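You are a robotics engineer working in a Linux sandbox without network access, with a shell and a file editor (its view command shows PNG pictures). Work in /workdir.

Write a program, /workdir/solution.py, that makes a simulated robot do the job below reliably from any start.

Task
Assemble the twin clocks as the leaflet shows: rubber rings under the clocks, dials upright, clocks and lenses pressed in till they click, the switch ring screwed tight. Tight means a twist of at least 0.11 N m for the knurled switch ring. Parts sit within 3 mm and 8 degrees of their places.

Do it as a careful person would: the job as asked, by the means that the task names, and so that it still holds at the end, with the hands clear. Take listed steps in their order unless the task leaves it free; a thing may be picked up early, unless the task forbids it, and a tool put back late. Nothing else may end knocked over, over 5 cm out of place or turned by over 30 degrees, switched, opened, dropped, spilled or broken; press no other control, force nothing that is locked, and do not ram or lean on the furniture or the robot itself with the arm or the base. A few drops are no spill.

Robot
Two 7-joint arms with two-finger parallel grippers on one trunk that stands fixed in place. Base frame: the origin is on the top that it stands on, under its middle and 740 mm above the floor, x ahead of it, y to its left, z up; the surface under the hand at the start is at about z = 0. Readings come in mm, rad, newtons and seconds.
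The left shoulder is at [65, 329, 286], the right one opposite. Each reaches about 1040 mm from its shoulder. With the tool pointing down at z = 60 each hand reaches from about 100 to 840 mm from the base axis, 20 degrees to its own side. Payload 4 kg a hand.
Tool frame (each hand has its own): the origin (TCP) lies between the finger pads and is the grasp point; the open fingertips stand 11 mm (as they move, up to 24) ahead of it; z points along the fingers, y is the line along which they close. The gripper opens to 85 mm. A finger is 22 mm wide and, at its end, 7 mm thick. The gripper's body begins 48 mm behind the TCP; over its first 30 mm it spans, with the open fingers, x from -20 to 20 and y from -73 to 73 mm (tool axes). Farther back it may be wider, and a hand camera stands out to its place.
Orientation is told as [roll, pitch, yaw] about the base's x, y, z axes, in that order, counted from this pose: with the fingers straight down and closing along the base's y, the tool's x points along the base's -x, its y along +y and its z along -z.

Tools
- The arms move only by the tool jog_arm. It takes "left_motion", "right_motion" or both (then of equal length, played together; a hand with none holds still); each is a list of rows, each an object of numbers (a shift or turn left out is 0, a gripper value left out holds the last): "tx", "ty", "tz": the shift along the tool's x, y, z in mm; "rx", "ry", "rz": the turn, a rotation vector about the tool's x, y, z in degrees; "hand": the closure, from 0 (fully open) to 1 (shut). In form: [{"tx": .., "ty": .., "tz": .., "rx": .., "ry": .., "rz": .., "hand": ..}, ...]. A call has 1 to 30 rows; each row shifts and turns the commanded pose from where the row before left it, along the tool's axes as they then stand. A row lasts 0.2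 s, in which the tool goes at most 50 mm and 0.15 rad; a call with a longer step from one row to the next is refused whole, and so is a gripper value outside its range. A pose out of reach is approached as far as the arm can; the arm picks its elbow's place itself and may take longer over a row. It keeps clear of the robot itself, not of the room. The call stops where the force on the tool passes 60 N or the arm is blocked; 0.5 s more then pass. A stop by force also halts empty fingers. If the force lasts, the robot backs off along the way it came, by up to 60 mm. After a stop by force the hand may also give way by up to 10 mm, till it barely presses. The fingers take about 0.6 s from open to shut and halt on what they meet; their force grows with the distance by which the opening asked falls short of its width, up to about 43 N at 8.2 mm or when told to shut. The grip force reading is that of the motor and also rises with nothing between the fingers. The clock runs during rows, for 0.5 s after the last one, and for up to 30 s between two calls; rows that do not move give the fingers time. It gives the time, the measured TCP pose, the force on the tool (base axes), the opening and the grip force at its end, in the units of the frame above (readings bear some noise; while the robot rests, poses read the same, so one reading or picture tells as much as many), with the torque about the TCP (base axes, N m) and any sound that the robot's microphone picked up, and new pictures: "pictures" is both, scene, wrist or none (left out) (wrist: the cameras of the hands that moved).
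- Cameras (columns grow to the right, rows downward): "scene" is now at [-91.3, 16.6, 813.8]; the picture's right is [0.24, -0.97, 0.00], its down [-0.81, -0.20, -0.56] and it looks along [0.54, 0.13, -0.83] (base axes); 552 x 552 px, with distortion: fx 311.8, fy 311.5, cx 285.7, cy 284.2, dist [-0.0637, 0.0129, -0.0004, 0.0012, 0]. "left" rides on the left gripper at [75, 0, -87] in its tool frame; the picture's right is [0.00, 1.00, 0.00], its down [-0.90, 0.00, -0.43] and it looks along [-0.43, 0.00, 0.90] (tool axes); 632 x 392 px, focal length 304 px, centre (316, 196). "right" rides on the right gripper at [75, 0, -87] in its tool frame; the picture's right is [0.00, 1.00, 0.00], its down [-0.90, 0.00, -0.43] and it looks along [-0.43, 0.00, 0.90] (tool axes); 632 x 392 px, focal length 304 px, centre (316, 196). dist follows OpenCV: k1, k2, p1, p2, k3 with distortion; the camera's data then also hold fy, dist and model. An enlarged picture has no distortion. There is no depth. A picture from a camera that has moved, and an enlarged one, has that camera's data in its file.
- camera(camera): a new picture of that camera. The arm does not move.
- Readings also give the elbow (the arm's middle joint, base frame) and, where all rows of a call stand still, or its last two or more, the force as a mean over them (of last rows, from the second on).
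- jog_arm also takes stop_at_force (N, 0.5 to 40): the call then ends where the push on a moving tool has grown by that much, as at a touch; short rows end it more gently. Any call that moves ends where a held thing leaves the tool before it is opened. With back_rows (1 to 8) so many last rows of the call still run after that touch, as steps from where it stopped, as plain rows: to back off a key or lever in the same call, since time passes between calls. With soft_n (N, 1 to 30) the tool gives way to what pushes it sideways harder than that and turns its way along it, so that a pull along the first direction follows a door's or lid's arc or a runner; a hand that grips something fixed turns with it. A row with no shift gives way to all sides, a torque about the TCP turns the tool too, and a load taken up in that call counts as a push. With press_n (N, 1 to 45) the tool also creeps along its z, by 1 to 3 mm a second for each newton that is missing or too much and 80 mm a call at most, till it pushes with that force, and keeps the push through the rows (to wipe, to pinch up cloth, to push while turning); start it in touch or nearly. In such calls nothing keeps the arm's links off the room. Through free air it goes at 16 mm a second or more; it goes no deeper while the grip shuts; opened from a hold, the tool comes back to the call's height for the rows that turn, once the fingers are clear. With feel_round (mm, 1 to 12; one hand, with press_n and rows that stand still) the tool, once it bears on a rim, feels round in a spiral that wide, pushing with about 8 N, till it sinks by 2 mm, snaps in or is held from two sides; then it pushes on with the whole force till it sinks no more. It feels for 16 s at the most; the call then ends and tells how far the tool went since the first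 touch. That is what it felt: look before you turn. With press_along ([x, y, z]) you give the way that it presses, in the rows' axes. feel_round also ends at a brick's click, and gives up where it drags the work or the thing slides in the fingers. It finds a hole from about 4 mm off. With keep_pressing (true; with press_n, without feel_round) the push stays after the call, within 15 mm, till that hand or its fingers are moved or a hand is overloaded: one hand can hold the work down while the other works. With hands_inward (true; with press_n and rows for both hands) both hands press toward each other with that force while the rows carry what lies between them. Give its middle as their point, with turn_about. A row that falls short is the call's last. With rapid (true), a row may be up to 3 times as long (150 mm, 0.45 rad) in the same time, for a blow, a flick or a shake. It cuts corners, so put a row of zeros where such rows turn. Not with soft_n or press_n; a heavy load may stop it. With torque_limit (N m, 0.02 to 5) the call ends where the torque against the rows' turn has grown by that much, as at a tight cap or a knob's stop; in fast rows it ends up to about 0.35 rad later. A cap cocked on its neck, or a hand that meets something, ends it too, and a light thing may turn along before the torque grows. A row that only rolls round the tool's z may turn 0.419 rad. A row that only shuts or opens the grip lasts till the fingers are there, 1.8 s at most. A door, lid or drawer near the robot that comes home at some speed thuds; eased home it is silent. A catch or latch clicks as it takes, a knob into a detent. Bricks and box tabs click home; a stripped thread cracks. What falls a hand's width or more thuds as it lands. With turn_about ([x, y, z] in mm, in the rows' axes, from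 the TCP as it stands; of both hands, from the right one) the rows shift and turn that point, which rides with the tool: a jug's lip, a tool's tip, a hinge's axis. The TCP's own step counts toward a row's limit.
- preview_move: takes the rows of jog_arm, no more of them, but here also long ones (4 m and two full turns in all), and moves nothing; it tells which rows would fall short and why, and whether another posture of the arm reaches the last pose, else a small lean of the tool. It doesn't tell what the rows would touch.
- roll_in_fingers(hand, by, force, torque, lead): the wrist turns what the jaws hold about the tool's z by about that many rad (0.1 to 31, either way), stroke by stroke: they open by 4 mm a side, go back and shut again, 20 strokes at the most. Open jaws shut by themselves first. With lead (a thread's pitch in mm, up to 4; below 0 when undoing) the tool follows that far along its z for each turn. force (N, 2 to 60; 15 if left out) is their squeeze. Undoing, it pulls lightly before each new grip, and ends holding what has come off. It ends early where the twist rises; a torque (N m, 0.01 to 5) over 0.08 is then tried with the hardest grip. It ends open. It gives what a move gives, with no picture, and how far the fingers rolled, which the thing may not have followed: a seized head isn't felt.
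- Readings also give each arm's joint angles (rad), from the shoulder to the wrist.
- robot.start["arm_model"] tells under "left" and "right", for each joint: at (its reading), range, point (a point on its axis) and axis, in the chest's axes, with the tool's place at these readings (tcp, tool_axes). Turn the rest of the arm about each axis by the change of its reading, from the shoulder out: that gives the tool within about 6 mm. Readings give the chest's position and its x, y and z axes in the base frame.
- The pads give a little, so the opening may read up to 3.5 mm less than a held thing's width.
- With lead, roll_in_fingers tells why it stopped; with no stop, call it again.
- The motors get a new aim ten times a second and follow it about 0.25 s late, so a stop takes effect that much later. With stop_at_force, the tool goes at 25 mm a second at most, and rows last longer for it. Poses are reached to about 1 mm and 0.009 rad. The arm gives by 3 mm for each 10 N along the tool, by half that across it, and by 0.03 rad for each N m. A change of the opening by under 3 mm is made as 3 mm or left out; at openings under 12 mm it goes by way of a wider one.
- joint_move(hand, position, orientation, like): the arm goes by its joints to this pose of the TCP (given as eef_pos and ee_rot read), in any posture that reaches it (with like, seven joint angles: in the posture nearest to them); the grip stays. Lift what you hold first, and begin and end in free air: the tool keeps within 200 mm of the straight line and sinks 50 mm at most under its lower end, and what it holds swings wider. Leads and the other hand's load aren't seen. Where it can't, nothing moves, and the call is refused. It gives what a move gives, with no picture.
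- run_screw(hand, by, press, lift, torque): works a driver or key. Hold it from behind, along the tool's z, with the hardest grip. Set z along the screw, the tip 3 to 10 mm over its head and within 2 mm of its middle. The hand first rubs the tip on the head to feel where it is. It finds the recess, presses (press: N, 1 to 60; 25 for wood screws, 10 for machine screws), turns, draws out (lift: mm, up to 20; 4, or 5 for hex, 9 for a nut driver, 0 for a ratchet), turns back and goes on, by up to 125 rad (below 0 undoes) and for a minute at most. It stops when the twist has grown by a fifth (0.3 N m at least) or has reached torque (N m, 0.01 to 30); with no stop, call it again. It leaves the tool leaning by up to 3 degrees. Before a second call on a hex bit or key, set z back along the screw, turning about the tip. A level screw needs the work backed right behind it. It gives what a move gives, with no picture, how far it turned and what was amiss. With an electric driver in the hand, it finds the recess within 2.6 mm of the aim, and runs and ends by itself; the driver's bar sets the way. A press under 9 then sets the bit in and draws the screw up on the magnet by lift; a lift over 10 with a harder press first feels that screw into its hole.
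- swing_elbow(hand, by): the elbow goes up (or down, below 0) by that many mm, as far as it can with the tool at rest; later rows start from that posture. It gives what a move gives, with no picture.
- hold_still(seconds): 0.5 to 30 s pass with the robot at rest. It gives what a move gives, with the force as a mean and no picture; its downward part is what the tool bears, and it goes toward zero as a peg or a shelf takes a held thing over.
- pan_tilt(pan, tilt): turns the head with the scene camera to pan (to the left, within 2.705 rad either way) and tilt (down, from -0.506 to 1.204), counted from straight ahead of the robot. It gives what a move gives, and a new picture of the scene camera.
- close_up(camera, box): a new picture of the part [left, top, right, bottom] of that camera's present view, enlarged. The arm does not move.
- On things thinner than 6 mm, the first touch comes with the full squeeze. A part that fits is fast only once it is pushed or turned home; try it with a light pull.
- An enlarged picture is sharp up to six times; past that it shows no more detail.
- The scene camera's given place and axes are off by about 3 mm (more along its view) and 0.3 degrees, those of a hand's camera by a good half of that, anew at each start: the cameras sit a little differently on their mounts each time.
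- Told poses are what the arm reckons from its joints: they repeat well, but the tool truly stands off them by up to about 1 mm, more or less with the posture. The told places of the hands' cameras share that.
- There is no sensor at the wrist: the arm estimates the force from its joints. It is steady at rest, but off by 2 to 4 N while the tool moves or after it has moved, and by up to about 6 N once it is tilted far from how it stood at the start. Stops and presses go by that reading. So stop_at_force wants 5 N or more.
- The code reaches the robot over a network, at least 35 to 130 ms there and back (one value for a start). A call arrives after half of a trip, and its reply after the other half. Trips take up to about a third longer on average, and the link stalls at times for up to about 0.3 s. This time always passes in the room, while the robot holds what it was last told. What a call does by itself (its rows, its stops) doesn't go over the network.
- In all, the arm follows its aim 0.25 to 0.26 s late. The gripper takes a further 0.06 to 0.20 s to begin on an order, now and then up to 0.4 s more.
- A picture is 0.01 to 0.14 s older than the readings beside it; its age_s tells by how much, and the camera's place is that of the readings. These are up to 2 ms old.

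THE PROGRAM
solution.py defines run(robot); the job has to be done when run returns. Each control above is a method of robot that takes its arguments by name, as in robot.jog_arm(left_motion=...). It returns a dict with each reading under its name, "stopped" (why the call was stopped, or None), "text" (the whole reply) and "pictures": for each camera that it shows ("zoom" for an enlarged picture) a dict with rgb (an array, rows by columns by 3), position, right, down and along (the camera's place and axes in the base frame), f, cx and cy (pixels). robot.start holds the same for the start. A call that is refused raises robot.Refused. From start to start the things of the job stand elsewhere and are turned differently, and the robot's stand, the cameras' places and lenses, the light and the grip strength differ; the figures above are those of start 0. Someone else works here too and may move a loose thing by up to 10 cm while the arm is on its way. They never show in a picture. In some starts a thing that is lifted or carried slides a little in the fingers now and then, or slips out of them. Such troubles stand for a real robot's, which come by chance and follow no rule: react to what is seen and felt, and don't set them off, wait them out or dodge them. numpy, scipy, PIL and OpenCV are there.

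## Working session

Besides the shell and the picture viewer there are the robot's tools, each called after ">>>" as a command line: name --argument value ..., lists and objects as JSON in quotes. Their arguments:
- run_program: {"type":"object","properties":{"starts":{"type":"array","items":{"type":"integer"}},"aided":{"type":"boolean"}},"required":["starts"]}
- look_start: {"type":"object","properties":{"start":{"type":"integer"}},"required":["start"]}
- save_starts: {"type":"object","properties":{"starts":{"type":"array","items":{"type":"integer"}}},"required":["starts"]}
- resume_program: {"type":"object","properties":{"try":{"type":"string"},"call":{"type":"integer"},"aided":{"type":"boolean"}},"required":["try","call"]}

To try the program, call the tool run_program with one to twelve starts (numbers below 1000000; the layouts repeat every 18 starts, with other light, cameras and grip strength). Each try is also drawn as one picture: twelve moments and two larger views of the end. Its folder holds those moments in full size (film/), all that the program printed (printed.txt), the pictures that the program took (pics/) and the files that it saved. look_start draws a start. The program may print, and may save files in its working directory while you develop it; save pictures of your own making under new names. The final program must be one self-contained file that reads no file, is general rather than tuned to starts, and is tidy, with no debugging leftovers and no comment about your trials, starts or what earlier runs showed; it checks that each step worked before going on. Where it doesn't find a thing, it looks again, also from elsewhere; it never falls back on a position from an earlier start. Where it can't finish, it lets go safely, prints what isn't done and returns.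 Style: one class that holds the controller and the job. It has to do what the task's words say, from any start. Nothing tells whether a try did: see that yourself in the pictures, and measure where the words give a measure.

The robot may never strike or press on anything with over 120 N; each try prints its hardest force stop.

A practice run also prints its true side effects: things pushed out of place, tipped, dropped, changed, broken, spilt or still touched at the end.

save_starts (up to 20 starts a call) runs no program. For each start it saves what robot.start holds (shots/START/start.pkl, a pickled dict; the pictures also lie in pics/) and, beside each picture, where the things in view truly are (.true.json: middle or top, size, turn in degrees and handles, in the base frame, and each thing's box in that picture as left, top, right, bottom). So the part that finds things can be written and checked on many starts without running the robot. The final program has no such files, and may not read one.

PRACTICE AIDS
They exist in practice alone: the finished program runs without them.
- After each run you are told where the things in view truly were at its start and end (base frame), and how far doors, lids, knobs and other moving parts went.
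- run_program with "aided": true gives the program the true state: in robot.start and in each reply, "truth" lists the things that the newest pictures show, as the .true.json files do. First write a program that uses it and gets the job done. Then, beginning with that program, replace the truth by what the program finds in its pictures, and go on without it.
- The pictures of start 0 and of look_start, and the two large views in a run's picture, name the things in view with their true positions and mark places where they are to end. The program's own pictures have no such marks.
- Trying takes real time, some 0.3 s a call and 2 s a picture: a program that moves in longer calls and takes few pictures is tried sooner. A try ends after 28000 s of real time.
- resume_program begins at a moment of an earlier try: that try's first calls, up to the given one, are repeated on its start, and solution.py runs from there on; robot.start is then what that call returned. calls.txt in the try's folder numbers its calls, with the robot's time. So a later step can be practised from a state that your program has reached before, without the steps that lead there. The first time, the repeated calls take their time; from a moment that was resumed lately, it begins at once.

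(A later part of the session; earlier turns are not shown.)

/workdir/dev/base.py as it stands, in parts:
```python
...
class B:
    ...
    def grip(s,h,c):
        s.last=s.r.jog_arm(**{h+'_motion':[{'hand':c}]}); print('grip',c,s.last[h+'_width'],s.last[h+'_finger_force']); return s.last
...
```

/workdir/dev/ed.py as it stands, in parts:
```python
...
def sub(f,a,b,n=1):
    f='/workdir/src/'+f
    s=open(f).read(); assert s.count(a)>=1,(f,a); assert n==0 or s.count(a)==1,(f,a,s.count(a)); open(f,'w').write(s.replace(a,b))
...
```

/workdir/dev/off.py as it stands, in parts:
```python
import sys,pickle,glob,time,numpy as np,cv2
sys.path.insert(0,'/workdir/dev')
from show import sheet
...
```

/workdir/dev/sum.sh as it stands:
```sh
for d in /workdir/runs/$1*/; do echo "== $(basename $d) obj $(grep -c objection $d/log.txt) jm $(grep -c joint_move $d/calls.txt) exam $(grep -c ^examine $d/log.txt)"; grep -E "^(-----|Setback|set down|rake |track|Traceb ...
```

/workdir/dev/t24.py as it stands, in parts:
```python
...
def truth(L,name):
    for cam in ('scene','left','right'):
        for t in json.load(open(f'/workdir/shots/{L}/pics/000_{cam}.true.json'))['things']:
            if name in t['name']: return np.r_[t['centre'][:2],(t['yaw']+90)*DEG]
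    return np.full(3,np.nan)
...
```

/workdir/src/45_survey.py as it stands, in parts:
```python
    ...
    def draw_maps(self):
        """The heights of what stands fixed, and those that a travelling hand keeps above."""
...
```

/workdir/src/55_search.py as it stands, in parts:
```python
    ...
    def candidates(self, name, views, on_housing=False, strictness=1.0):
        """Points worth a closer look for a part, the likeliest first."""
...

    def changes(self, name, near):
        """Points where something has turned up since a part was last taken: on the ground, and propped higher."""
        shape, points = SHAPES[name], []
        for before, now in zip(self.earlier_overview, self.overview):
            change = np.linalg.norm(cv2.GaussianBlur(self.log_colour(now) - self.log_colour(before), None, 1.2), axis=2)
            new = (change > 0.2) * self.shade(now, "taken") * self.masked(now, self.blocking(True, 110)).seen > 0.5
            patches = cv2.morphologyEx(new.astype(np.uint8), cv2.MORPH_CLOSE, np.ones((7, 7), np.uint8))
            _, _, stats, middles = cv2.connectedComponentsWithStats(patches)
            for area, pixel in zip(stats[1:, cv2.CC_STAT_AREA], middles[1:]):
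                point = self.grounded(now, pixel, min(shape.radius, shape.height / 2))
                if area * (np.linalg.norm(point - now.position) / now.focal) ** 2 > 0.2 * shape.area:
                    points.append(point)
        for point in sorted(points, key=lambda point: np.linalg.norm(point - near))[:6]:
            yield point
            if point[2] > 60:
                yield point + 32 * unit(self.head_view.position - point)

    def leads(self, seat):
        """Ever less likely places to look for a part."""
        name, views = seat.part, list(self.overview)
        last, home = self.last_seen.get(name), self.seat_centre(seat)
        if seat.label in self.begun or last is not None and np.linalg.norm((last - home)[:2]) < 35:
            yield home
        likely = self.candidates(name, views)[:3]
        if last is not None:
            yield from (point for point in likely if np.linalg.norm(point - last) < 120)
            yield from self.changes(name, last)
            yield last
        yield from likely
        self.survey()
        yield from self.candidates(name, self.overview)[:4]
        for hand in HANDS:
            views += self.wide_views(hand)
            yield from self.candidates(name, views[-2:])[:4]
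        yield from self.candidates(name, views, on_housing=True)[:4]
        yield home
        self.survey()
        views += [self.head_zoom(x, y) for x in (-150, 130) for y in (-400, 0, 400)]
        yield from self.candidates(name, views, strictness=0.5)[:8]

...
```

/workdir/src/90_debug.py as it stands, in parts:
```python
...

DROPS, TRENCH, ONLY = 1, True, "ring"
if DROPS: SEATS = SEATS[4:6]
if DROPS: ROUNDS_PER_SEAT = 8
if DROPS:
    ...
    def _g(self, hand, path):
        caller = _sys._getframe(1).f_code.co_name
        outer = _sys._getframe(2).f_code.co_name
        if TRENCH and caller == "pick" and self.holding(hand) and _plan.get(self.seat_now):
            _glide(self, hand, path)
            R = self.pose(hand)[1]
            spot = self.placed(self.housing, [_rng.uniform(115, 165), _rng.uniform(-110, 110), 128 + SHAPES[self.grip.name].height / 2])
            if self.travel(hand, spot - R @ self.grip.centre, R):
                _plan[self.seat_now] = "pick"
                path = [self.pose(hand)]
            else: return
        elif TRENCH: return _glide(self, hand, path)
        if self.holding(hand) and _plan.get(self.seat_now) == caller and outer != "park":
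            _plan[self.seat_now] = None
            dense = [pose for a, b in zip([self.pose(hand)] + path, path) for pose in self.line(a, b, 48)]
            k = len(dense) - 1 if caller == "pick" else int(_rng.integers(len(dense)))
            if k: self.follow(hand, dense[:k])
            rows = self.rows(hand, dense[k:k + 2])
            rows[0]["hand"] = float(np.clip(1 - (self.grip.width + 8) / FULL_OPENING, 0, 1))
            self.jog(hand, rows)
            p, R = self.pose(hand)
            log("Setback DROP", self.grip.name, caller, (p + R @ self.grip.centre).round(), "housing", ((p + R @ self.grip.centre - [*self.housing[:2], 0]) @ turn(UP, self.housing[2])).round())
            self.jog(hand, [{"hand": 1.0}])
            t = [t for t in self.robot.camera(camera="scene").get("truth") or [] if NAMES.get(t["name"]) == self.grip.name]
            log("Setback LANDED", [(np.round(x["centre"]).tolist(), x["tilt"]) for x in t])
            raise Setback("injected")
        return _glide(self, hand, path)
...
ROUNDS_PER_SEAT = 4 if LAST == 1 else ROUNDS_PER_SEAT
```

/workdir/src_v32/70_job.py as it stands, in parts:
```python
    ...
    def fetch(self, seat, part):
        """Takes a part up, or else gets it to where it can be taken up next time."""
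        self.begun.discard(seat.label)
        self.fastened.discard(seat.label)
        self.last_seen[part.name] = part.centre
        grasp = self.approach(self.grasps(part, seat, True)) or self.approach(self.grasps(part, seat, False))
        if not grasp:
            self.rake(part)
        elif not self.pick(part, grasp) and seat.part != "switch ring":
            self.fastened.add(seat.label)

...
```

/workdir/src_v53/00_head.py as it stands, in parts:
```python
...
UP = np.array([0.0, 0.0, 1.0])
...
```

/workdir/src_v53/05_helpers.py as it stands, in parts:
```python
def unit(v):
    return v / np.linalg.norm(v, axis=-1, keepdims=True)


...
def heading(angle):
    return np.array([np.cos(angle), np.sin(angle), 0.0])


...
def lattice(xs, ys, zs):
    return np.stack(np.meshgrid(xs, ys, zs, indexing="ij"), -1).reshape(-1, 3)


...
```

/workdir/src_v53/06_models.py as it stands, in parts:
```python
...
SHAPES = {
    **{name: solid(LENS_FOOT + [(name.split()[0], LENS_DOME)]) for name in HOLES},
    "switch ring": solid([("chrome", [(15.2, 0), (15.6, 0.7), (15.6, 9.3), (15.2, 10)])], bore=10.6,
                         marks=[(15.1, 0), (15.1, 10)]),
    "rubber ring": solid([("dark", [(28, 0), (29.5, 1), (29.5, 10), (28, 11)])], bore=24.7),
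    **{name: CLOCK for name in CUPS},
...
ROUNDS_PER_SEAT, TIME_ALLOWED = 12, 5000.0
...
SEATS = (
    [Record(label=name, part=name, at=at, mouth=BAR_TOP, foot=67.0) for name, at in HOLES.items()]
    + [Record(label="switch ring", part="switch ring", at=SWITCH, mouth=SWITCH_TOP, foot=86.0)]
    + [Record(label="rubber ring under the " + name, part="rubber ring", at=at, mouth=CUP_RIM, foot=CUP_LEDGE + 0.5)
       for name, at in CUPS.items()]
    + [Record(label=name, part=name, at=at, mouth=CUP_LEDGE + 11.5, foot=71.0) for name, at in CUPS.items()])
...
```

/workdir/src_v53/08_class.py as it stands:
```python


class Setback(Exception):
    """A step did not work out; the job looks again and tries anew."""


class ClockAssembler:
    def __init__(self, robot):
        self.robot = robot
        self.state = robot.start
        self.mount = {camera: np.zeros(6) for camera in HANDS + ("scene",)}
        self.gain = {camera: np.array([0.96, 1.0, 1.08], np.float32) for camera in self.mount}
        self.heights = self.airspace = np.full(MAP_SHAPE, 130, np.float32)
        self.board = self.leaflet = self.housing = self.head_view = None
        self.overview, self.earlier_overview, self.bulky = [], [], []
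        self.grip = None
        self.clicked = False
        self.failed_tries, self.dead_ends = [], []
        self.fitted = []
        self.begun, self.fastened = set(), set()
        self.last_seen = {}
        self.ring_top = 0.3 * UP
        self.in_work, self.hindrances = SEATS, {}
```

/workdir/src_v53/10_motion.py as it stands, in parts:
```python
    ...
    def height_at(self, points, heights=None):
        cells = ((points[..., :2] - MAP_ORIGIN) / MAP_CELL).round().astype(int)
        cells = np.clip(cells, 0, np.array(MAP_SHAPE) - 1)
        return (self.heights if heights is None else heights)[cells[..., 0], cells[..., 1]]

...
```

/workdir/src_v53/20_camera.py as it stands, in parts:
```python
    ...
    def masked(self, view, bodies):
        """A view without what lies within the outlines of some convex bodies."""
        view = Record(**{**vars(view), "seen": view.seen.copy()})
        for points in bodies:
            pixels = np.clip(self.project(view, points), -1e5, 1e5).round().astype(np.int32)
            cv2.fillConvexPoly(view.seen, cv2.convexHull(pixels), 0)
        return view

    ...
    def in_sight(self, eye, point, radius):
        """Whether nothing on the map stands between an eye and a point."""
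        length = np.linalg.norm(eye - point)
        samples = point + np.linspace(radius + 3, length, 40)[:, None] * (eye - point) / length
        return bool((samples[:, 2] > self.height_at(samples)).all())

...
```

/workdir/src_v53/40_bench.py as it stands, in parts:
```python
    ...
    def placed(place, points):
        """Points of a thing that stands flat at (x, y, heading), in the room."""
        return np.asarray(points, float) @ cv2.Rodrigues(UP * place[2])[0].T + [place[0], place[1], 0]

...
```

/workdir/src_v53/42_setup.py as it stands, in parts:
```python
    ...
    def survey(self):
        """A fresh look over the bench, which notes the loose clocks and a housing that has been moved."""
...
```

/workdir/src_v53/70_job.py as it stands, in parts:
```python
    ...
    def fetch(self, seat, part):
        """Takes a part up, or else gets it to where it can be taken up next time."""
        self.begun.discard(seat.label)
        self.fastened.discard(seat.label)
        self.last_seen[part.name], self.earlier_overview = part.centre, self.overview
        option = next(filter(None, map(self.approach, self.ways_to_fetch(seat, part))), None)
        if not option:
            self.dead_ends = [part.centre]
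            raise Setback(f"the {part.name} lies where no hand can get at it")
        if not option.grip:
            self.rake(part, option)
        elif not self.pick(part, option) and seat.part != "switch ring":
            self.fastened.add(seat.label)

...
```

View /workdir/v/a.png

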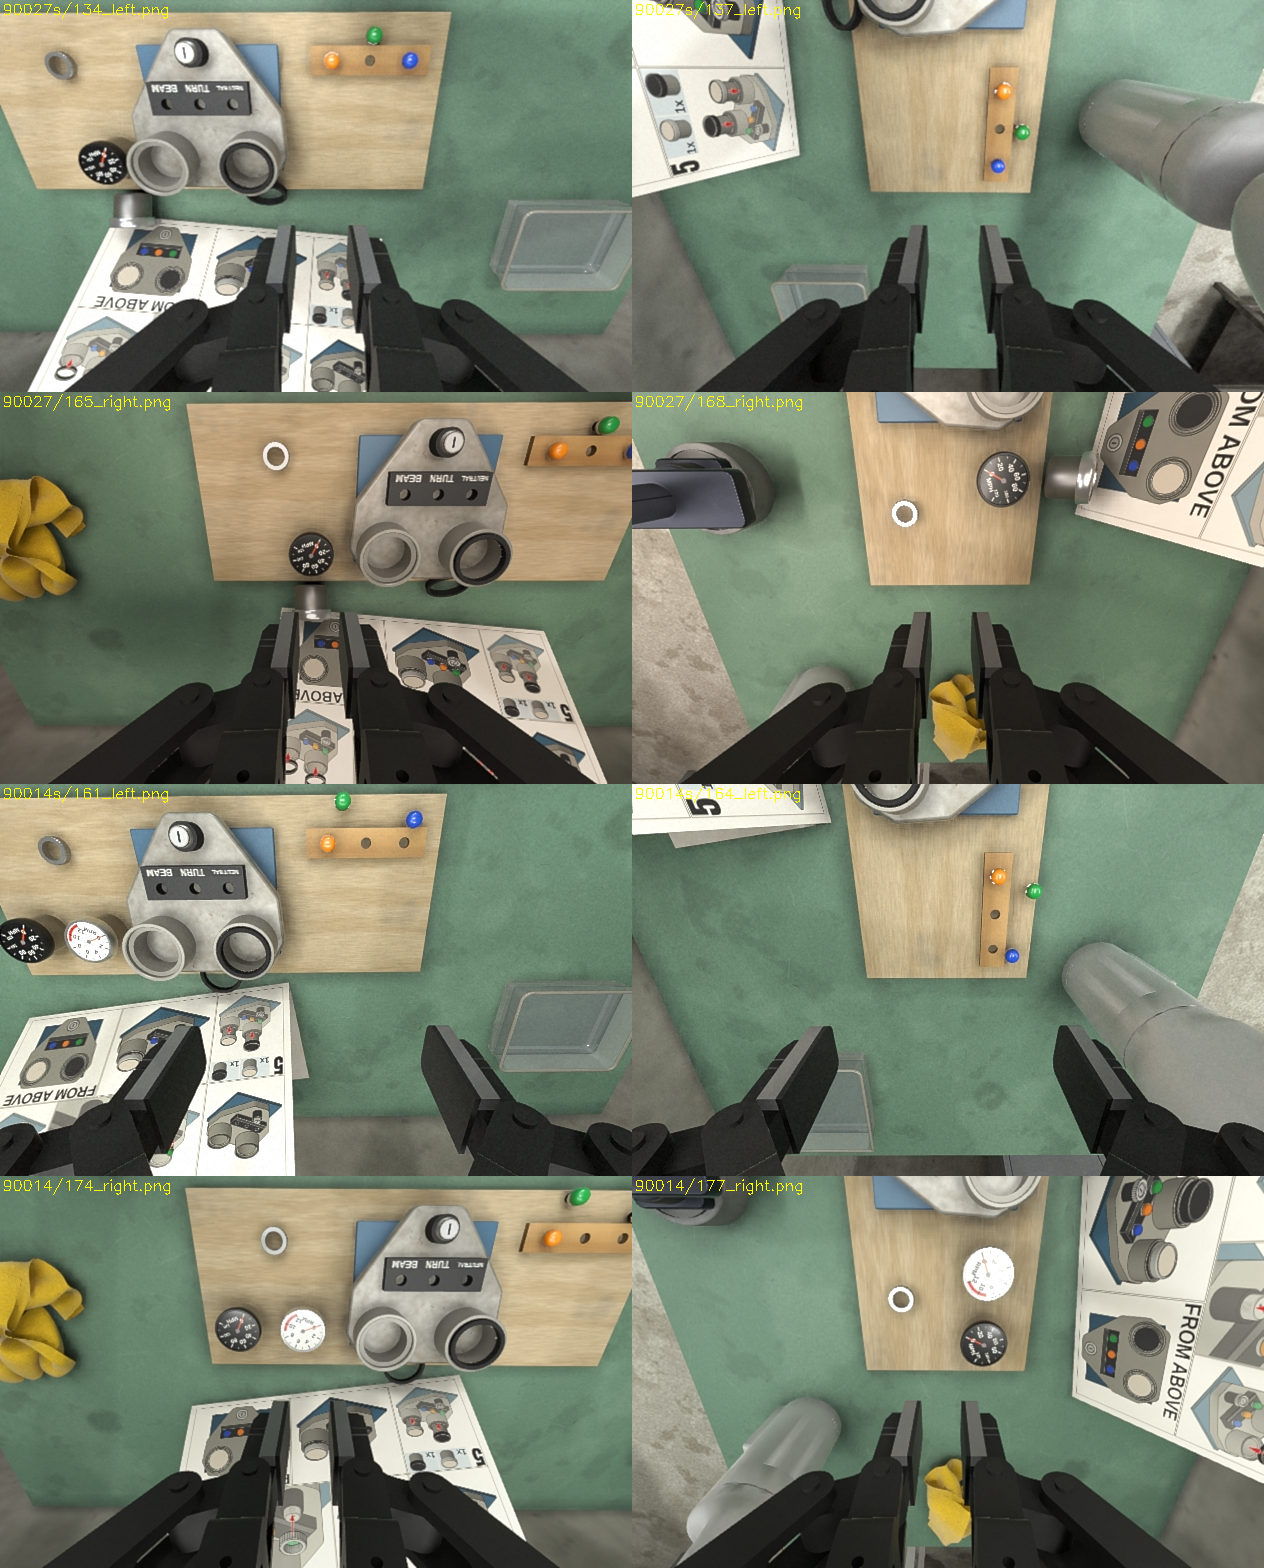

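```bash
cd /workdir; cat > /tmp/e.py <<'E'
import sys; sys.path.insert(0,'/workdir/dev')
from ed import sub
sub('55_search.py','''    def changes(self, name, near):
        """Points where something has turned up since a part was last taken: on the ground, and propped higher."""
        shape, points = SHAPES[name], []
        for before, now in zip(self.earlier_overview, self.overview):
''','''    def changes(self, name, near, earlier, on_housing):
        """Points where something has turned up since an earlier overview: on the ground, and propped higher."""
        shape, points, blocking = SHAPES[name], [], self.blocking(on_housing, leaflet_margin=110)
        for before, now in zip(earlier, self.overview):
''')
sub('55_search.py','self.masked(now, self.blocking(True, 110)).seen','self.masked(now, blocking).seen')
sub('55_search.py','''    def leads(self, seat):''','''    def blind_spots(self, name, near):
        """Points that the housing hides from the head, the nearest to some place first."""
        steps = np.arange(-135, 136, 30)
        ground = self.placed(self.housing, lattice(steps, steps, [0]))
        ground[:, 2] = self.height_at(ground)
        hidden = [point + SHAPES[name].size / 2 * UP for point in ground
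                  if point[2] < 30 and not self.in_sight(self.head_view.position, point + 4 * UP, 0)]
        return sorted(hidden, key=lambda point: np.linalg.norm(point - near))

    def leads(self, seat):''')
sub('55_search.py','yield from self.changes(name, last)\n','yield from self.changes(name, last, self.past_overviews[-1], on_housing=True)\n')
sub('55_search.py','''        yield from self.candidates(name, self.overview)[:4]
''','''        yield from self.candidates(name, self.overview)[:4]
        if self.past_overviews:
            yield from self.changes(name, home, self.past_overviews[0], on_housing=False)
''')
sub('55_search.py','''        yield home
        self.survey()
''','''        yield home
        yield from self.blind_spots(name, home if last is None else last)
        self.survey()
''')
sub('08_class.py','self.overview, self.earlier_overview, self.bulky','self.overview, self.past_overviews, self.bulky')
sub('70_job.py','''        self.last_seen[part.name], self.earlier_overview = part.centre, self.overview
''','''        self.last_seen[part.name] = part.centre
        self.past_overviews.append(self.overview)
''')
sub('90_debug.py','[_rng.uniform(115, 165), _rng.uniform(-110, 110), 128 +','[_rng.uniform(85, 120) + SHAPES[self.grip.name].radius, _rng.uniform(-85, 85), 128 +')
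sub('90_debug.py','DROPS, TRENCH, ONLY = 1, True, "ring"\nif DROPS: SEATS = SEATS[4:6]','DROPS, TRENCH, ONLY = 1, True, ""\nif DROPS: SEATS = [SEATS[0]] + SEATS[3:6]')
sub('90_debug.py','if DROPS: ROUNDS_PER_SEAT = 8','if DROPS: ROUNDS_PER_SEAT, TIME_ALLOWED = 8, 1100')
E
python /tmp/e.py; grep -n earlier_overview src/*.py; sh build.sh; cd dev; python - <<'E'
from t24 import *
for L in (14,9,0,6):
    A=ClockAssembler(Fake); A.head_view=Record(position=np.array([-80,15,800.]))
    A.housing=truth(L,'housing'); A.board=truth(L,'board'); l=truth(L,'leaflet'); A.leaflet=np.r_[l[:2]-93*heading(l[2])[:2],l[2]]; A.draw_maps()
    print(L,A.housing); print(np.array(A.blind_spots('rubber ring',np.array([400,60,10.]))).round().T)
E
```

```text
14 [269.  50.   0.]
[[404. 404. 374. 404. 374. 374. 404. 344. 374. 404. 344. 374. 404. 374. 404. 374. 344. 404. 374. 404. 374. 344. 314. 344. 404. 314. 374. 284. 314. 344. 284. 314. 284. 254. 284. 254. 224. 254. 224. 224. 254. 194. 224.
  194. 224. 194. 194. 194. 224. 194. 164. 164. 164. 194. 164. 164. 164. 194. 164. 164. 134. 134. 164. 134. 134. 134. 164. 134. 134. 134. 134. 134.]
 [ 65.  35.  65.  95.  35.  95.   5.  65.   5. 125.  35. 125. -25. -25. 155. 155. 155. -55. -55. 185. 185. -55. 155. 185. -85. -55. -85. 155. 185. -85. -55. -85. 185. 155. -85. -55. 125. 185. -25. 155. -85.  95. -55.
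    5. 185. 125. -25. 155. -85. -55.  65.  35.  95. 185.   5. 125. -25. -85. 155. -55.  65.  35. 185.  95.   5. 125. -85. -25. 155. -55. 185. -85.]
 [ 15.  15.  33.  15.  33.  33.  15.  41.  33.  15.  41.  33.  15.  33.  15.  33.  33.  15.  33.  15.  33.  33.  33.  33.  15.  33.  33.  33.  33.  33.  33.  33.  33.  33.  33.  33.  41.  33.  41.  33.  33.  41.  33.
   41.  41.  41.  41.  33.  33.  33.  33.  33.  33.  33.  33.  33.  33.  33.  33.  33.  15.  15.  33.  15.  15.  15.  33.  15.  15.  15.  15.  15.]]
9 [269. 150.   0.]
[[404. 404. 374. 374. 404. 404. 374. 374. 344. 404. 344. 374. 314. 344. 314. 404. 374. 284. 344. 284. 404. 374. 254. 254. 404. 374. 224. 224. 224. 404. 374. 344. 194. 194. 194. 194. 314. 404. 374. 284. 344. 164. 164.
  164. 164. 314. 224. 254. 194. 164. 284. 164. 224. 194. 134. 134. 254. 134. 134. 164. 134. 134. 224. 164. 134.]
 [ 45.  75.  45.  75.  15. 105.  15. 105.  45. 135.  15. 135.  45. 135.  15. 165. 165.  45. 165.  15. 195. 195.  45.  15. 225. 225.  45.  75.  15. 255. 255. 255.  45.  75.  15. 105. 255. 285. 285. 255. 285.  45.  75.
   15. 105. 285. 225. 255. 195. 135. 285. 165. 255. 225.  45.  75. 285.  15. 105. 195. 135. 165. 285. 225. 195.]
 [ 15.  15.  33.  33.  15.  15.  33.  33.  33.  15.  33.  33.  33.  41.  33.  15.  33.  33.  41.  33.  15.  33.  33.  33.  15.  33.  33.  41.  33.  15.  33.  33.  33.  41.  33.  41.  33.  15.  33.  33.  33.  33.  33.
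   33.  33.  33.  41.  33.  41.  33.  33.  33.  33.  41.  15.  15.  33.  15.  15.  33.  15.  15.  41.  33.  15.]]
0 [319. 150.   0.]
[[394. 424. 424. 364. 394. 424. 424. 454. 454. 364. 454. 454. 334. 394. 424. 334. 454. 304. 304. 394. 424. 454. 274. 274. 274. 424. 454. 244. 244. 244. 244. 424. 454. 214. 214. 214. 214. 394. 424. 364. 214. 454. 334.
  244. 274. 214. 184. 184. 304. 184. 184. 394. 424. 184. 364. 244. 214. 454. 274. 334. 184. 304. 214. 244. 184. 274. 214. 184. 244.]
 [ 45.  45.  75.  45.  15.  15. 105.  45.  75.  15.  15. 105.  45. 135. 135.  15. 135.  45.  15. 165. 165. 165.  45.  75.  15. 195. 195.  45.  75.  15. 105. 225. 225.  45.  75.  15. 105. 255. 255. 255. 135. 255. 255.
  195. 225. 165.  45.  75. 255.  15. 105. 285. 285. 135. 285. 225. 195. 285. 255. 285. 165. 285. 225. 255. 195. 285. 255. 225. 285.]
 [ 33.  33.  33.  33.  33.  33.  33.  15.  15.  33.  15.  15.  33.  41.  33.  33.  15.  33.  33.  41.  33.  15.  33.  41.  33.  33.  15.  33.  41.  33.  41.  33.  15.  33.  33.  33.  33.  33.  33.  33.  33.  15.  33.
   41.  41.  33.  15.  15.  33.  15.  15.  33.  33.  15.  33.  41.  33.  15.  33.  33.  15.  33.  33.  33.  15.  41.  33.  15.  33.]]
6 [294.    35.     2.88]
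[[ 407.  415.  378.  399.  436.  386.  444.  428.  423.  394.  357.  452.  392.  365.  421.  430.  401.  459.  336.  384.  372.  355.  413.  343.  307.  376.  347.  405.  318.  314.  278.  368.  339.  397.  285.  310.
   225.  281.  249.  218.  360.  332.  389.  256.  252.  303.  204.  212.  274.  196.  220.  223.  189.  245.  228.  181.  175.  194.  183.  167.  216.  191.  173.  160.  199.  152.  187.  165.  144.  158.  136.  129.]
 [  51.   80.   59.   22.   44.   88.   73.   15.  109.  117.   96.  101.   -7.  125.  -14.  138.  146.  130.  133.  -36.  154.  -28.  -43.  162.  140.  -65.  -57.  -72.  -49.  169.  148.  -94.  -86. -101.  177.  -78.
    69.  -70.  156.   40. -123. -115. -130.  185.  -63. -107.  106.  135.  -99.   77.  164.  -55.   48.  -92.  193.   19.  113.  -47.  142.   84.  -84.  171.  -10.   55.  200.   26.  -76.  -39.   -3.  -68.  -31.  -60.]
 [  15.   15.   41.   15.   15.   41.   15.   15.   15.   15.   41.   15.   15.   33.   15.   15.   15.   23.   33.   33.   33.   41.   15.   33.   33.   33.   41.   15.   41.   33.   33.   33.   33.   15.   33.   33.
    41.   33.   33.   41.   33.   33.   15.   33.   33.   33.   33.   33.   33.   33.   33.   33.   33.   33.   41.   33.   33.   33.   33.   33.   33.   33.   33.   15.   33.   15.   33.   33.   15.   15.   15.   15.]]
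```

```bash
cd /workdir; cat > /tmp/e.py <<'E'
import sys; sys.path.insert(0,'/workdir/dev')
from ed import sub
sub('55_search.py','''        ground[:, 2] = self.height_at(ground)
        hidden = [point + SHAPES[name].size / 2 * UP for point in ground
                  if point[2] < 30 and not self.in_sight(self.head_view.position, point + 4 * UP, 0)]
''','''        ground[:, 2] = self.height_at(ground)
        eyes = ground + 200 * unit(self.head_view.position - ground)
        hidden = [point + SHAPES[name].size / 2 * UP for point, eye in zip(ground, eyes)
                  if point[2] < 30 and not self.in_sight(eye, point, 12)]
''')
E
python /tmp/e.py; sh build.sh; cd dev; python - <<'E'
from t24 import *
for L in (14,9,0,6,10):
    A=ClockAssembler(Fake); A.head_view=Record(position=np.array([-80,15,800.]))
    A.housing=truth(L,'housing'); A.board=truth(L,'board'); l=truth(L,'leaflet'); A.leaflet=np.r_[l[:2]-93*heading(l[2])[:2],l[2]]; A.draw_maps()
    print(L,A.housing); print((np.array(A.blind_spots('rubber ring',np.array([400,60,10.])))-[*A.housing[:2],0]).round().T)
E
```

```text
14 [269.  50.   0.]
[[135. 105. 105. 135.  75. 105. 135.  75. 105. 135. 105.]
 [ 45. -15.  45. -45.  15. -45.  75. -15.  75. -75. -75.]
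 [ 15.  33.  33.  15.  41.  33.  15.  41.  33.  15.  33.]]
9 [269. 150.   0.]
[[105. 135. 105. 135. 105.  75.  75. 105. 135. 105. 105.  75.]
 [-75. -45. -45. -15. -15. -15.  15.  45.  75.  75. 105. 105.]
 [ 33.  15.  33.  15.  33.  41.  41.  33.  15.  33.  33.  33.]]
0 [319. 150.   0.]
[[105. 105. 135.  75. 105. 135.  75. 105. 135. 105. 135. 105. 135.]
 [-75. -45. -45. -15. -15. -15.  15.  45.  45.  75.  75. 105. 105.]
 [ 33.  33.  15.  41.  33.  15.  41.  33.  15.  33.  15.  33.  15.]]
6 [294.    35.     2.88]
[[ 113.  121.   84.  105.  134.  100.   63.   98.   61.   13.   95.]
 [  16.   45.   24.  -13.  -20.   82.   61.  -42.  -63.  105. -165.]
 [  15.   15.   41.   15.   15.   15.   41.   15.   41.   33.   15.]]
10 [269.   0.   0.]
[[135. 135. 105. 105. 105.  75.  75.  75. 135. 105. 135. 105.  75.]
 [ 45.  75.  45.  75.  15.  75.  15. -15. -45. -45. -75. -75. -75.]
 [ 15.  15.  33.  33.  33.  41.  41.  41.  15.  33.  15.  33.  41.]]
```

```bash
cd /workdir; cat > /tmp/e.py <<'E'
import sys; sys.path.insert(0,'/workdir/dev')
from ed import sub
sub('55_search.py','eyes = ground + 200 * unit(self.head_view.position - ground)','eyes = ground + 200 * unit(self.head_view.position * [1, 1, 0.6] - ground)')
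sub('55_search.py','"""Points that the housing hides from the head, the nearest to some place first."""','"""Points where the housing would hide much of a part from the head, the nearest to some place first."""')
E
python /tmp/e.py; sh build.sh; cd dev; python - <<'E'
from t24 import *
for L in (14,9,0,6,10):
    A=ClockAssembler(Fake); A.head_view=Record(position=np.array([-80,15,800.]))
    A.housing=truth(L,'housing'); A.board=truth(L,'board'); l=truth(L,'leaflet'); A.leaflet=np.r_[l[:2]-93*heading(l[2])[:2],l[2]]; A.draw_maps()
    print(L,A.housing); print((np.array(A.blind_spots('rubber ring',np.array([400,60,10.])))-[*A.housing[:2],0]).round().T[:2])
E
```

```text
14 [269.  50.   0.]
[[135. 135. 105. 135. 105. 105. 135.  75. 105. 135.  75. 105. 135. 105. 135.]
 [ 15. -15.  15.  45. -15.  45. -45.  15. -45.  75. -15.  75. -75. -75. 105.]]
9 [269. 150.   0.]
[[135. 105. 135. 105. 135. 105.  75. 135. 105.  75. 135. 105. 135. 105. 135. 105.  75.  45. 135.]
 [-75. -75. -45. -45. -15. -15. -15.  15.  15.  15.  45.  45.  75.  75. 105. 105. 105. 105. 135.]]
0 [319. 150.   0.]
[[105. 105. 135. 135.  75. 105. 135.  75. 105. 135. 105. 135. 105. 135.  75. 105.  45. 135.]
 [-75. -45. -75. -45. -15. -15. -15.  15.  15.  15.  45.  45.  75.  75. 105. 105. 105. 105.]]
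6 [294.    35.     2.88]
[[ 113.  121.   84.  105.  142.   92.  134.  100.   63.   98.   71.  127.  107.   42.   61.   13.   24.  -16.  103.   95.]
 [  16.   45.   24.  -13.    9.   53.  -20.   82.   61.  -42.   90.  -49.  111.   98.  -63.  105.  -84.  113. -136. -165.]]
10 [269.   0.   0.]
[[ 135.  135.  105.  105.  135.  105.   75.  135.   75.  105.   75.  135.  105.  135.  105.   75.  135.]
 [  45.   75.   45.   75.   15.   15.   75.  -15.   15.  -15.  -15.  -45.  -45.  -75.  -75.  -75. -105.]]
```

>>> run_program --starts '[90014,90027,90028,90030,90031,90024]'

```text
start 90014: the program ran to its end; ended at 1112 s after 846 calls; force stops 0; side effects: none; picture: runs/055_start90014/film.png
truly, at the start (base frame, mm): clock housing middle [269.0, 50.0, 59.0], turned -90.0 degrees; rubber mounting ring middle [278.0, 297.0, 24.0], turned -8.0 degrees; rubber mounting ring middle [311.0, 193.0, 24.0], turned -90.0 degrees; green lamp lens middle [169.0, 211.0, 30.0], turned 70.0 degrees; orange lamp lens middle [211.0, 195.0, 30.0], turned -90.0 degrees; blue lamp lens middle [187.0, 291.0, 30.0], turned 26.0 degrees; black speedometer middle [316.0, -175.0, 42.0], turned -70.0 degrees; white rev counter middle [316.0, -95.0, 42.0], turned -115.0 degrees; knurled switch ring middle [216.0, -130.0, 23.0], turned -90.0 degrees; clocks leaflet middle [527.0, -56.0, 133.0], turned -82.0 degrees; clock parts board middle [271.0, 50.0, 13.0], turned -90.0 degrees
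truly, at the end (base frame, mm): clock housing middle [269.0, 51.0, 59.0], turned -89.0 degrees; rubber mounting ring middle [318.0, 102.0, 100.0], turned 71.0 degrees; rubber mounting ring middle [399.0, 87.0, 16.0], turned -89.0 degrees; green lamp lens middle [252.0, 87.0, 79.0], turned 42.0 degrees; orange lamp lens middle [211.0, 195.0, 30.0], turned -90.0 degrees; blue lamp lens middle [187.0, 291.0, 30.0], turned 26.0 degrees; black speedometer middle [316.0, -175.0, 42.0], turned -70.0 degrees; white rev counter middle [316.0, -95.0, 42.0], turned -115.0 degrees; knurled switch ring middle [210.0, -180.0, 33.0], turned 119.0 degrees; yellow duster middle [309.0, -493.0, 22.0], its own corners [[368.0, -470.0, 5.0], [415.0, -534.0, 17.0], [259.0, -435.0, 43.0], [304.0, -403.0, 1.0]], 20% lying open; water tub middle [466.0, 550.0, 28.0], turned -90.0 degrees
Not done: the switch ring. Last hindrance: the fingers did not close on the switch ring.
Not done: the rubber ring under the white clock. Last hindrance: injected.

start 90027: the program ran to its end; ended at 842 s after 572 calls; force stops 0; side effects: none; picture: runs/055_start90027/film.png
truly, at the start (base frame, mm): clock housing middle [269.0, 150.0, 59.0], turned -90.0 degrees; rubber mounting ring middle [311.0, 385.0, 24.0], turned -90.0 degrees; rubber mounting ring middle [311.0, 293.0, 24.0], turned -90.0 degrees; green lamp lens middle [185.0, 342.0, 30.0], turned -169.0 degrees; orange lamp lens middle [211.0, 295.0, 30.0], turned -90.0 degrees; blue lamp lens middle [211.0, 385.0, 30.0], turned -90.0 degrees; black speedometer middle [316.0, -75.0, 42.0], turned -70.0 degrees; white rev counter middle [409.0, 10.0, 31.0], turned -180.0 degrees; knurled switch ring middle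 [216.0, -30.0, 23.0], turned -90.0 degrees; clocks leaflet middle [549.0, 163.0, 133.0], turned -96.0 degrees; clock parts board middle [271.0, 150.0, 13.0], turned -90.0 degrees
truly, at the end (base frame, mm): clock housing middle [269.0, 150.0, 59.0], turned -90.0 degrees; rubber mounting ring middle [319.0, 101.0, 102.0], turned 151.0 degrees; rubber mounting ring middle [318.0, 201.0, 100.0], turned -51.0 degrees; green lamp lens middle [252.0, 186.0, 79.0], turned -19.0 degrees; orange lamp lens middle [211.0, 295.0, 30.0], turned -90.0 degrees; blue lamp lens middle [211.0, 385.0, 30.0], turned -90.0 degrees; black speedometer middle [316.0, -75.0, 42.0], turned -70.0 degrees; white rev counter middle [409.0, 10.0, 31.0], turned -180.0 degrees; knurled switch ring middle [202.0, 150.0, 91.0], turned -62.0 degrees; water tub middle [466.0, 650.0, 28.0], turned -90.0 degrees; yellow duster middle [309.0, -393.0, 22.0], its own corners [[368.0, -370.0, 5.0], [415.0, -434.0, 17.0], [259.0, -335.0, 43.0], [304.0, -303.0, 1.0]], 20% lying open; clock parts board middle [271.0, 150.0, 13.0], turned -90.0 degrees; clocks leaflet middle [549.0, 163.0, 133.0], turned -96.0 degrees
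The twin clocks are assembled.

start 90028: the program ran to its end; ended at 252 s after 211 calls; force stops 0; side effects: none; picture: runs/055_start90028/film.png
truly, at the start (base frame, mm): clock housing middle [269.0, 0.0, 59.0], turned -90.0 degrees; rubber mounting ring middle [335.0, 246.0, 24.0], turned -84.0 degrees; rubber mounting ring middle [370.0, 154.0, 24.0], turned -42.0 degrees; green lamp lens middle [211.0, 190.0, 30.0], turned -90.0 degrees; orange lamp lens middle [253.0, 185.0, 30.0], turned -151.0 degrees; blue lamp lens middle [139.0, 237.0, 12.0], turned 73.0 degrees; black speedometer middle [316.0, -225.0, 42.0], turned -70.0 degrees; white rev counter middle [316.0, -145.0, 42.0], turned -115.0 degrees; knurled switch ring middle [216.0, -180.0, 23.0], turned -90.0 degrees; clocks leaflet middle [531.0, 28.0, 133.0], turned -92.0 degrees; clock parts board middle [271.0, 0.0, 13.0], turned -90.0 degrees
truly, at the end (base frame, mm): clock housing middle [269.0, 0.0, 59.0], turned -90.0 degrees; rubber mounting ring middle [335.0, 246.0, 24.0], turned -84.0 degrees; rubber mounting ring middle [370.0, 154.0, 24.0], turned -42.0 degrees; green lamp lens middle [353.0, 571.0, 12.0], turned -55.0 degrees; orange lamp lens middle [253.0, 185.0, 30.0], turned -151.0 degrees; blue lamp lens middle [139.0, 237.0, 12.0], turned 73.0 degrees; black speedometer middle [316.0, -225.0, 42.0], turned -70.0 degrees; white rev counter middle [316.0, -145.0, 42.0], turned -115.0 degrees; knurled switch ring middle [216.0, -180.0, 23.0], turned -90.0 degrees; yellow duster middle [309.0, -543.0, 22.0], its own corners [[368.0, -520.0, 5.0], [415.0, -584.0, 17.0], [259.0, -485.0, 43.0], [304.0, -453.0, 1.0]], 20% lying open; water tub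 middle [466.0, 500.0, 28.0], turned -90.0 degrees
Not done: the green lens. Last hindrance: there is no place in reach to set the green lens down.
Not done: the switch ring. Last hindrance: there is no place in reach to set the green lens down.
Not done: the rubber ring under the black clock. Last hindrance: there is no place in reach to set the green lens down.
Not done: the rubber ring under the white clock. Last hindrance: there is no place in reach to set the green lens down.

start 90030: the program ran to its end; ended at 1000 s after 622 calls; force stops 0; side effects: none; picture: runs/055_start90030/film.png
truly, at the start (base frame, mm): clock housing middle [269.0, 50.0, 59.0], turned -90.0 degrees; rubber mounting ring middle [311.0, 285.0, 24.0], turned -90.0 degrees; rubber mounting ring middle [357.0, 198.0, 24.0], turned -106.0 degrees; green lamp lens middle [253.0, 232.0, 30.0], turned -125.0 degrees; orange lamp lens middle [41.0, 271.0, 9.0], turned -124.0 degrees; black speedometer middle [271.0, -198.0, 42.0], turned -69.0 degrees; white rev counter middle [316.0, -95.0, 42.0], turned -115.0 degrees; knurled switch ring middle [216.0, -130.0, 23.0], turned -90.0 degrees; clocks leaflet middle [546.0, 43.0, 133.0], turned -85.0 degrees; clock parts board middle [271.0, 50.0, 13.0], turned -90.0 degrees
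truly, at the end (base frame, mm): clock housing middle [268.0, 49.0, 59.0], turned -91.0 degrees; rubber mounting ring middle [318.0, 98.0, 100.0], turned -57.0 degrees; rubber mounting ring middle [317.0, -2.0, 100.0], turned -102.0 degrees; green lamp lens middle [253.0, 206.0, 27.0], turned -58.0 degrees; orange lamp lens middle [41.0, 271.0, 9.0], turned -124.0 degrees; blue lamp lens middle [131.0, 284.0, 12.0], turned 42.0 degrees; black speedometer middle [263.0, -146.0, 42.0], turned -93.0 degrees; white rev counter middle [316.0, -95.0, 42.0], turned -115.0 degrees; knurled switch ring middle [201.0, 50.0, 91.0], turned 110.0 degrees; yellow duster middle [309.0, -493.0, 22.0], its own corners [[368.0, -470.0, 5.0], [415.0, -534.0, 17.0], [259.0, -435.0, 43.0], [304.0, -403.0, 1.0]], 20% lying open; water tub middle [466.0, 550.0, 28.0], turned -90.0 degrees
Not done: the green lens. Last hindrance: injected.

start 90031: the program ran to its end; ended at 587 s after 370 calls; force stops 0; side effects: none; picture: runs/055_start90031/film.png
truly, at the start (base frame, mm): clock housing middle [319.0, 50.0, 59.0], turned -90.0 degrees; rubber mounting ring middle [361.0, 285.0, 24.0], turned -90.0 degrees; rubber mounting ring middle [441.0, 258.0, 19.0], turned 97.0 degrees; green lamp lens middle [298.0, 252.0, 30.0], turned 151.0 degrees; orange lamp lens middle [215.0, 241.0, 30.0], turned 46.0 degrees; blue lamp lens middle [261.0, 285.0, 30.0], turned -90.0 degrees; black speedometer middle [312.0, -199.0, 42.0], turned -129.0 degrees; white rev counter middle [366.0, -95.0, 42.0], turned -115.0 degrees; knurled switch ring middle [266.0, -130.0, 23.0], turned -90.0 degrees; clocks leaflet middle [598.0, 73.0, 133.0], turned -91.0 degrees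; clock parts board middle [321.0, 50.0, 13.0], turned -90.0 degrees; water tub middle [516.0, 550.0, 28.0], turned -90.0 degrees
truly, at the end (base frame, mm): clock housing middle [319.0, 50.0, 59.0], turned -90.0 degrees; rubber mounting ring middle [370.0, 100.0, 100.0], turned -88.0 degrees; rubber mounting ring middle [369.0, 0.0, 100.0], turned 119.0 degrees; green lamp lens middle [303.0, 86.0, 79.0], turned -18.0 degrees; orange lamp lens middle [215.0, 241.0, 30.0], turned 46.0 degrees; blue lamp lens middle [261.0, 285.0, 30.0], turned -90.0 degrees; black speedometer middle [312.0, -199.0, 42.0], turned -129.0 degrees; white rev counter middle [382.0, -178.0, 42.0], turned -120.0 degrees; knurled switch ring middle [252.0, 50.0, 91.0], turned -159.0 degrees; yellow duster middle [359.0, -493.0, 22.0], its own corners [[418.0, -470.0, 5.0], [465.0, -534.0, 17.0], [309.0, -435.0, 43.0], [354.0, -403.0, 1.0]], 20% lying open; water tub middle [516.0, 550.0, 28.0], turned -90.0 degrees
The twin clocks are assembled.

start 90024: the program ran to its end; ended at 565 s after 353 calls; force stops 0; side effects: none; picture: runs/055_start90024/film.png
truly, at the start (base frame, mm): clock housing middle [295.0, 35.0, 59.0], turned 75.0 degrees; rubber mounting ring middle [339.0, 280.0, 24.0], turned 149.0 degrees; rubber mounting ring middle [384.0, 197.0, 24.0], turned 177.0 degrees; green lamp lens middle [223.0, 245.0, 30.0], turned -92.0 degrees; orange lamp lens middle [222.0, 200.0, 30.0], turned -92.0 degrees; blue lamp lens middle [131.0, 287.0, 12.0], turned -123.0 degrees; black speedometer middle [229.0, -196.0, 42.0], turned 13.0 degrees; white rev counter middle [424.0, -163.0, 27.0], turned 92.0 degrees; knurled switch ring middle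 [217.0, -125.0, 23.0], turned -92.0 degrees; clocks leaflet middle [549.0, 162.0, 133.0], turned -85.0 degrees; clock parts board middle [277.0, 53.0, 13.0], turned -92.0 degrees
truly, at the end (base frame, mm): clock housing middle [295.0, 35.0, 59.0], turned 75.0 degrees; rubber mounting ring middle [234.0, -1.0, 100.0], turned 160.0 degrees; rubber mounting ring middle [260.0, 96.0, 100.0], turned 112.0 degrees; green lamp lens middle [301.0, -4.0, 79.0], turned -30.0 degrees; orange lamp lens middle [222.0, 200.0, 30.0], turned -92.0 degrees; blue lamp lens middle [131.0, 287.0, 12.0], turned -123.0 degrees; black speedometer middle [230.0, -196.0, 42.0], turned 13.0 degrees; white rev counter middle [424.0, -163.0, 27.0], turned 92.0 degrees; knurled switch ring middle [360.0, 17.0, 91.0], turned -28.0 degrees; yellow duster middle [309.0, -493.0, 22.0], its own corners [[368.0, -470.0, 5.0], [415.0, -534.0, 17.0], [259.0, -435.0, 43.0], [304.0, -403.0, 1.0]], 20% lying open; water tub middle [466.0, 550.0, 28.0], turned -90.0 degrees
The twin clocks are assembled.
```

```bash
cd /workdir; sh dev/sum.sh 055 130 | grep -v "LANDED" | sed 's/Setback: injected/inj/' | cut -c1-200
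```

```text
== 055_start90014 obj 9 jm 0 exam 57
[green 45] 
   Setback DROP green lens pick [384.  27. 139.] housing [115. -22. 139.] 
   inj  [green 77] 
   set down at [350.79 278.54  44.1 ] tool z [-0.38 -0.66 -0.65] axis [-0.47 -0.81 -0.34] [green 141] 
   set down at [ 209.05 -177.81   44.57] tool z [-0.   -0.72 -0.69] axis [-0.  0.  1.] [green 187] [switch 228] 
   Setback DROP switch ring pick [374.  93. 133.] housing [106.  42. 133.] 
   inj  [switch 261] 
   rake left [396.3  57.   27.1] [ 0. 60.  0.] False [ 0.  0. -1.] [-0. -1.  0.] [switch 305] 
   Setback: the fingers did not close on the switch ring  [switch 453] 
   rake right [ 491.73 -209.58  133.8 ] [-60.   0.   0.] True [-0.15  0.27 -0.95] [0.02 0.96 0.27] [switch 542] 
   rake right [396.14  63.44  27.1 ] [ 0. 60.  0.] False [ 0.  0. -1.] [-1.  0.  0.] [switch 813] 
   rake left [395.54 122.69  29.84] [15.53 57.96  0.  ] False [-0.15 -0.27 -0.95] [-0.24 -0.92  0.3 ] [switch 903] 
   set down at [198.42 -85.86  42.93] tool z [ 0.38 -0.66 -0.65] axis [ 0.5  -0.87  0.  ] [switch 949] 
   set down at [ 211.12 -178.75   52.44] tool z [-0. -0. -1.] axis [0.87 0.5  0.  ] [rubber 993] 
   Setback DROP rubber ring pick [406.  81. 134.] housing [137.  30. 134.] 
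   inj  [rubber 1029] [rubber 1074] 
   Setback DROP rubber ring pick [404.  75. 133.] housing [136.  22. 133.] 
   inj  
== 055_start90024 obj 1 jm 0 exam 16
[green 44] 
   Setback DROP green lens pick [150. -11. 140.] housing [127.  81. 140.] 
   inj  [green 76] 
   set down at [278.79 191.24  41.29] tool z [ 0.84  0.23 -0.5 ] axis [-0.  0.  1.] [green 128] [switch 222] 
   Setback DROP switch ring pick [184. 121. 132.] housing [130. -56. 132.] 
   inj  [switch 258] [rubber 395] 
   Setback DROP rubber ring pick [189.  87. 133.] housing [116. -24. 133.] 
   inj  [rubber 427] [rubber 478] 
   Setback DROP rubber ring pick [172.  99. 133.] housing [136. -32. 133.] 
   inj  [rubber 514] 
== 055_start90027 obj 27 jm 0 exam 18
[green 42] 
   Setback DROP green lens pick [397.  89. 140.] housing [128. -61. 140.] 
   inj  [green 81] 
   Setback: the fingers met something on their way to the green lens  [green 117] 
   set down at [244.86  16.16  44.56] tool z [ 0.75 -0.43 -0.5 ] axis [ 0.81 -0.47 -0.34] [green 167] 
   set down at [202.08 -80.38  43.03] tool z [ 0.43 -0.74 -0.51] axis [-0.  0.  1.] [green 212] [switch 260] 
   Setback DROP switch ring pick [379. 178. 134.] housing [111.  26. 134.] 
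   inj  [switch 294] 
   Setback: the fingers did not close on the switch ring  [switch 331] 
   set down at [191.86 -30.63  42.84] tool z [ 0.67  0.38 -0.64] axis [0.87 0.5  0.  ] [switch 379] 
   set down at [256.4    9.22  50.87] tool z [ 0.01 -0.   -1.  ] axis [ 0.87 -0.5   0.  ] [switch 422] 
   set down at [200.74 -10.5   40.72] tool z [ 0.61 -0.61 -0.5 ] axis [ 0. -0.  1.] [switch 467] [rubber 600] 
   Setback DROP rubber ring pick [403. 106. 133.] housing [134. -44. 133.] 
   inj  [rubber 635] 
   set down at [185.21  -8.67  87.9 ] tool z [ 0.25 -0.25 -0.94] axis [ 0.81 -0.47  0.34] [rubber 674] [rubber 714] 
   Setback DROP rubber ring pick [402. 172. 132.] housing [134.  21. 132.] 
   inj  [rubber 744] 
   Setback: the rubber ring under the white clock is not home  [rubber 794] 
== 055_start90028 obj 0 jm 0 exam 2
[green 43] 
   Setback DROP green lens pick [387. -17. 140.] housing [118. -17. 140.] 
   inj  [green 76] 
   Setback: there is no place in reach to set the green lens down  [green 123] 
   Setback: there is no place in reach to set the green lens down  [green 132] 
   Setback: there is no place in reach to set the green lens down  [green 136] 
   Setback: there is no place in reach to set the green lens down  [green 139] 
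   Setback: there is no place in reach to set the green lens down  [green 143] 
   Setback: there is no place in reach to set the green lens down  [green 146] 
   Setback: there is no place in reach to set the green lens down  [switch 150] 
   Setback: there is no place in reach to set the green lens down  [switch 154] 
   Setback: there is no place in reach to set the green lens down  [switch 157] 
   Setback: there is no place in reach to set the green lens down  [switch 161] 
   Setback: there is no place in reach to set the green lens down  [switch 164] 
   Setback: there is no place in reach to set the green lens down  [switch 168] 
   Setback: there is no place in reach to set the green lens down  [switch 172] 
   Setback: there is no place in reach to set the green lens down  [switch 175] 
   Setback: there is no place in reach to set the green lens down  [rubber 179] 
   Setback: there is no place in reach to set the green lens down  [rubber 182] 
   Setback: there is no place in reach to set the green lens down  [rubber 186] 
   Setback: there is no place in reach to set the green lens down  [rubber 189] 
   Setback: there is no place in reach to set the green lens down  [rubber 193] 
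   Setback: there is no place in reach to set the green lens down  [rubber 196] 
   Setback: there is no place in reach to set the green lens down  [rubber 200] 
   Setback: there is no place in reach to set the green lens down  [rubber 204] 
   Setback: there is no place in reach to set the green lens down  [rubber 208] 
   Setback: there is no place in reach to set the green lens down  [rubber 212] 
   Setback: there is no place in reach to set the green lens down  [rubber 215] 
   Setback: there is no place in reach to set the green lens down  [rubber 219] 
   Setback: there is no place in reach to set the green lens down  [rubber 222] 
   Setback: there is no place in reach to set the green lens down  [rubber 226] 
   Setback: there is no place in reach to set the green lens down  [rubber 229] 
   Setback: there is no place in reach to set the green lens down  [rubber 233] 
   Setback: there is no place in reach to set the green lens down  
   Setback: there is no place in reach to set the green lens down  
== 055_start90030 obj 2 jm 0 exam 23
[green 41] 
   Setback DROP green lens pick [396.  97. 141.] housing [128.  47. 141.] 
   inj  [green 71] 
   rake left [390.31 178.67  44.22] [14.14 14.14  0.  ] True [ 0.    0.31 -0.95] [ 0.71 -0.67 -0.22] [green 108] 
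   rake right [394.97 171.39  43.56] [14.14 14.14  0.  ] True [ 0.27 -0.15 -0.95] [ 0.67 -0.68  0.3 ] [green 149] 
   rake left [394.86 177.47  44.21] [14.14 14.14  0.  ] True [ 0.    0.31 -0.95] [0.71 0.67 0.22] [green 190] 
   rake left [408.77 144.24  27.1 ] [-5.    8.66  0.  ] False [ 0.  0. -1.] [-0.87 -0.5   0.  ] [green 229] 
   rake left [393.43 150.56  27.1 ] [ 0. 10.  0.] False [ 0.  0. -1.] [ 1. -0.  0.] [green 271] 
   rake left [394.78 191.36  44.19] [8.66 5.   0.  ] True [ 0.    0.31 -0.95] [ 0.5  -0.82 -0.27] [green 307] 
   set down at [276.31 193.83  48.53] tool z [-0.08  0.25 -0.96] axis [-0.87 -0.5   0.  ] [switch 350] 
   Setback DROP switch ring pick [373.  68. 132.] housing [105.  18. 132.] 
   inj  [switch 383] 
   set down at [183.5  -70.34  42.84] tool z [ 0.39 -0.66 -0.64] axis [ 0.5  -0.87  0.  ] [switch 424] 
   set down at [ 194.76 -161.89   51.52] tool z [ 0.    0.01 -1.  ] axis [0.5  0.87 0.  ] [switch 468] 
   Setback: the fingers met something on their way to the switch ring  [switch 509] 
   set down at [194.18 -90.91  51.13] tool z [-0.   -0.01 -1.  ] axis [0. 1. 0.] [switch 582] 
   set down at [ 194.93 -189.23   50.01] tool z [ 0.   -0.26 -0.97] axis [-1.  0.  0.] [switch 623] 
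   set down at [182.55 -92.26  40.53] tool z [ 0.84  0.22 -0.49] axis [0. 0. 1.] [switch 669] [rubber 802] 
   Setback DROP rubber ring pick [395.   0. 133.] housing [127. -49. 133.] 
   inj  [rubber 835] 
   set down at [290.07 262.01  46.72] tool z [ 0.15 -0.04 -0.99] axis [-0.  0.  1.] [rubber 876] [rubber 914] 
   Setback DROP rubber ring pick [403.  81. 132.] housing [135.  32. 132.] 
   inj  [rubber 946] 
== 055_start90031 obj 3 jm 0 exam 13
[green 42] 
   Setback DROP green lens pick [434. -20. 140.] housing [115. -70. 140.] 
   inj  [green 73] 
   set down at [323.55 203.35  42.03] tool z [ 0.75  0.43 -0.5 ] axis [ 0.81  0.47 -0.34] [green 118] 
   set down at [301.42 268.53  44.25] tool z [ 0.19  0.72 -0.66] axis [0. 0. 1.] [green 169] [switch 210] 
   Setback DROP switch ring pick [429. -35. 134.] housing [110. -85. 134.] 
   inj  [switch 245] [rubber 386] 
   Setback DROP rubber ring pick [443. 129. 133.] housing [123.  79. 133.] 
   inj  [rubber 419] [rubber 483] 
   Setback DROP rubber ring pick [451.  69. 133.] housing [131.  19. 133.] 
   inj  [rubber 529] 
```

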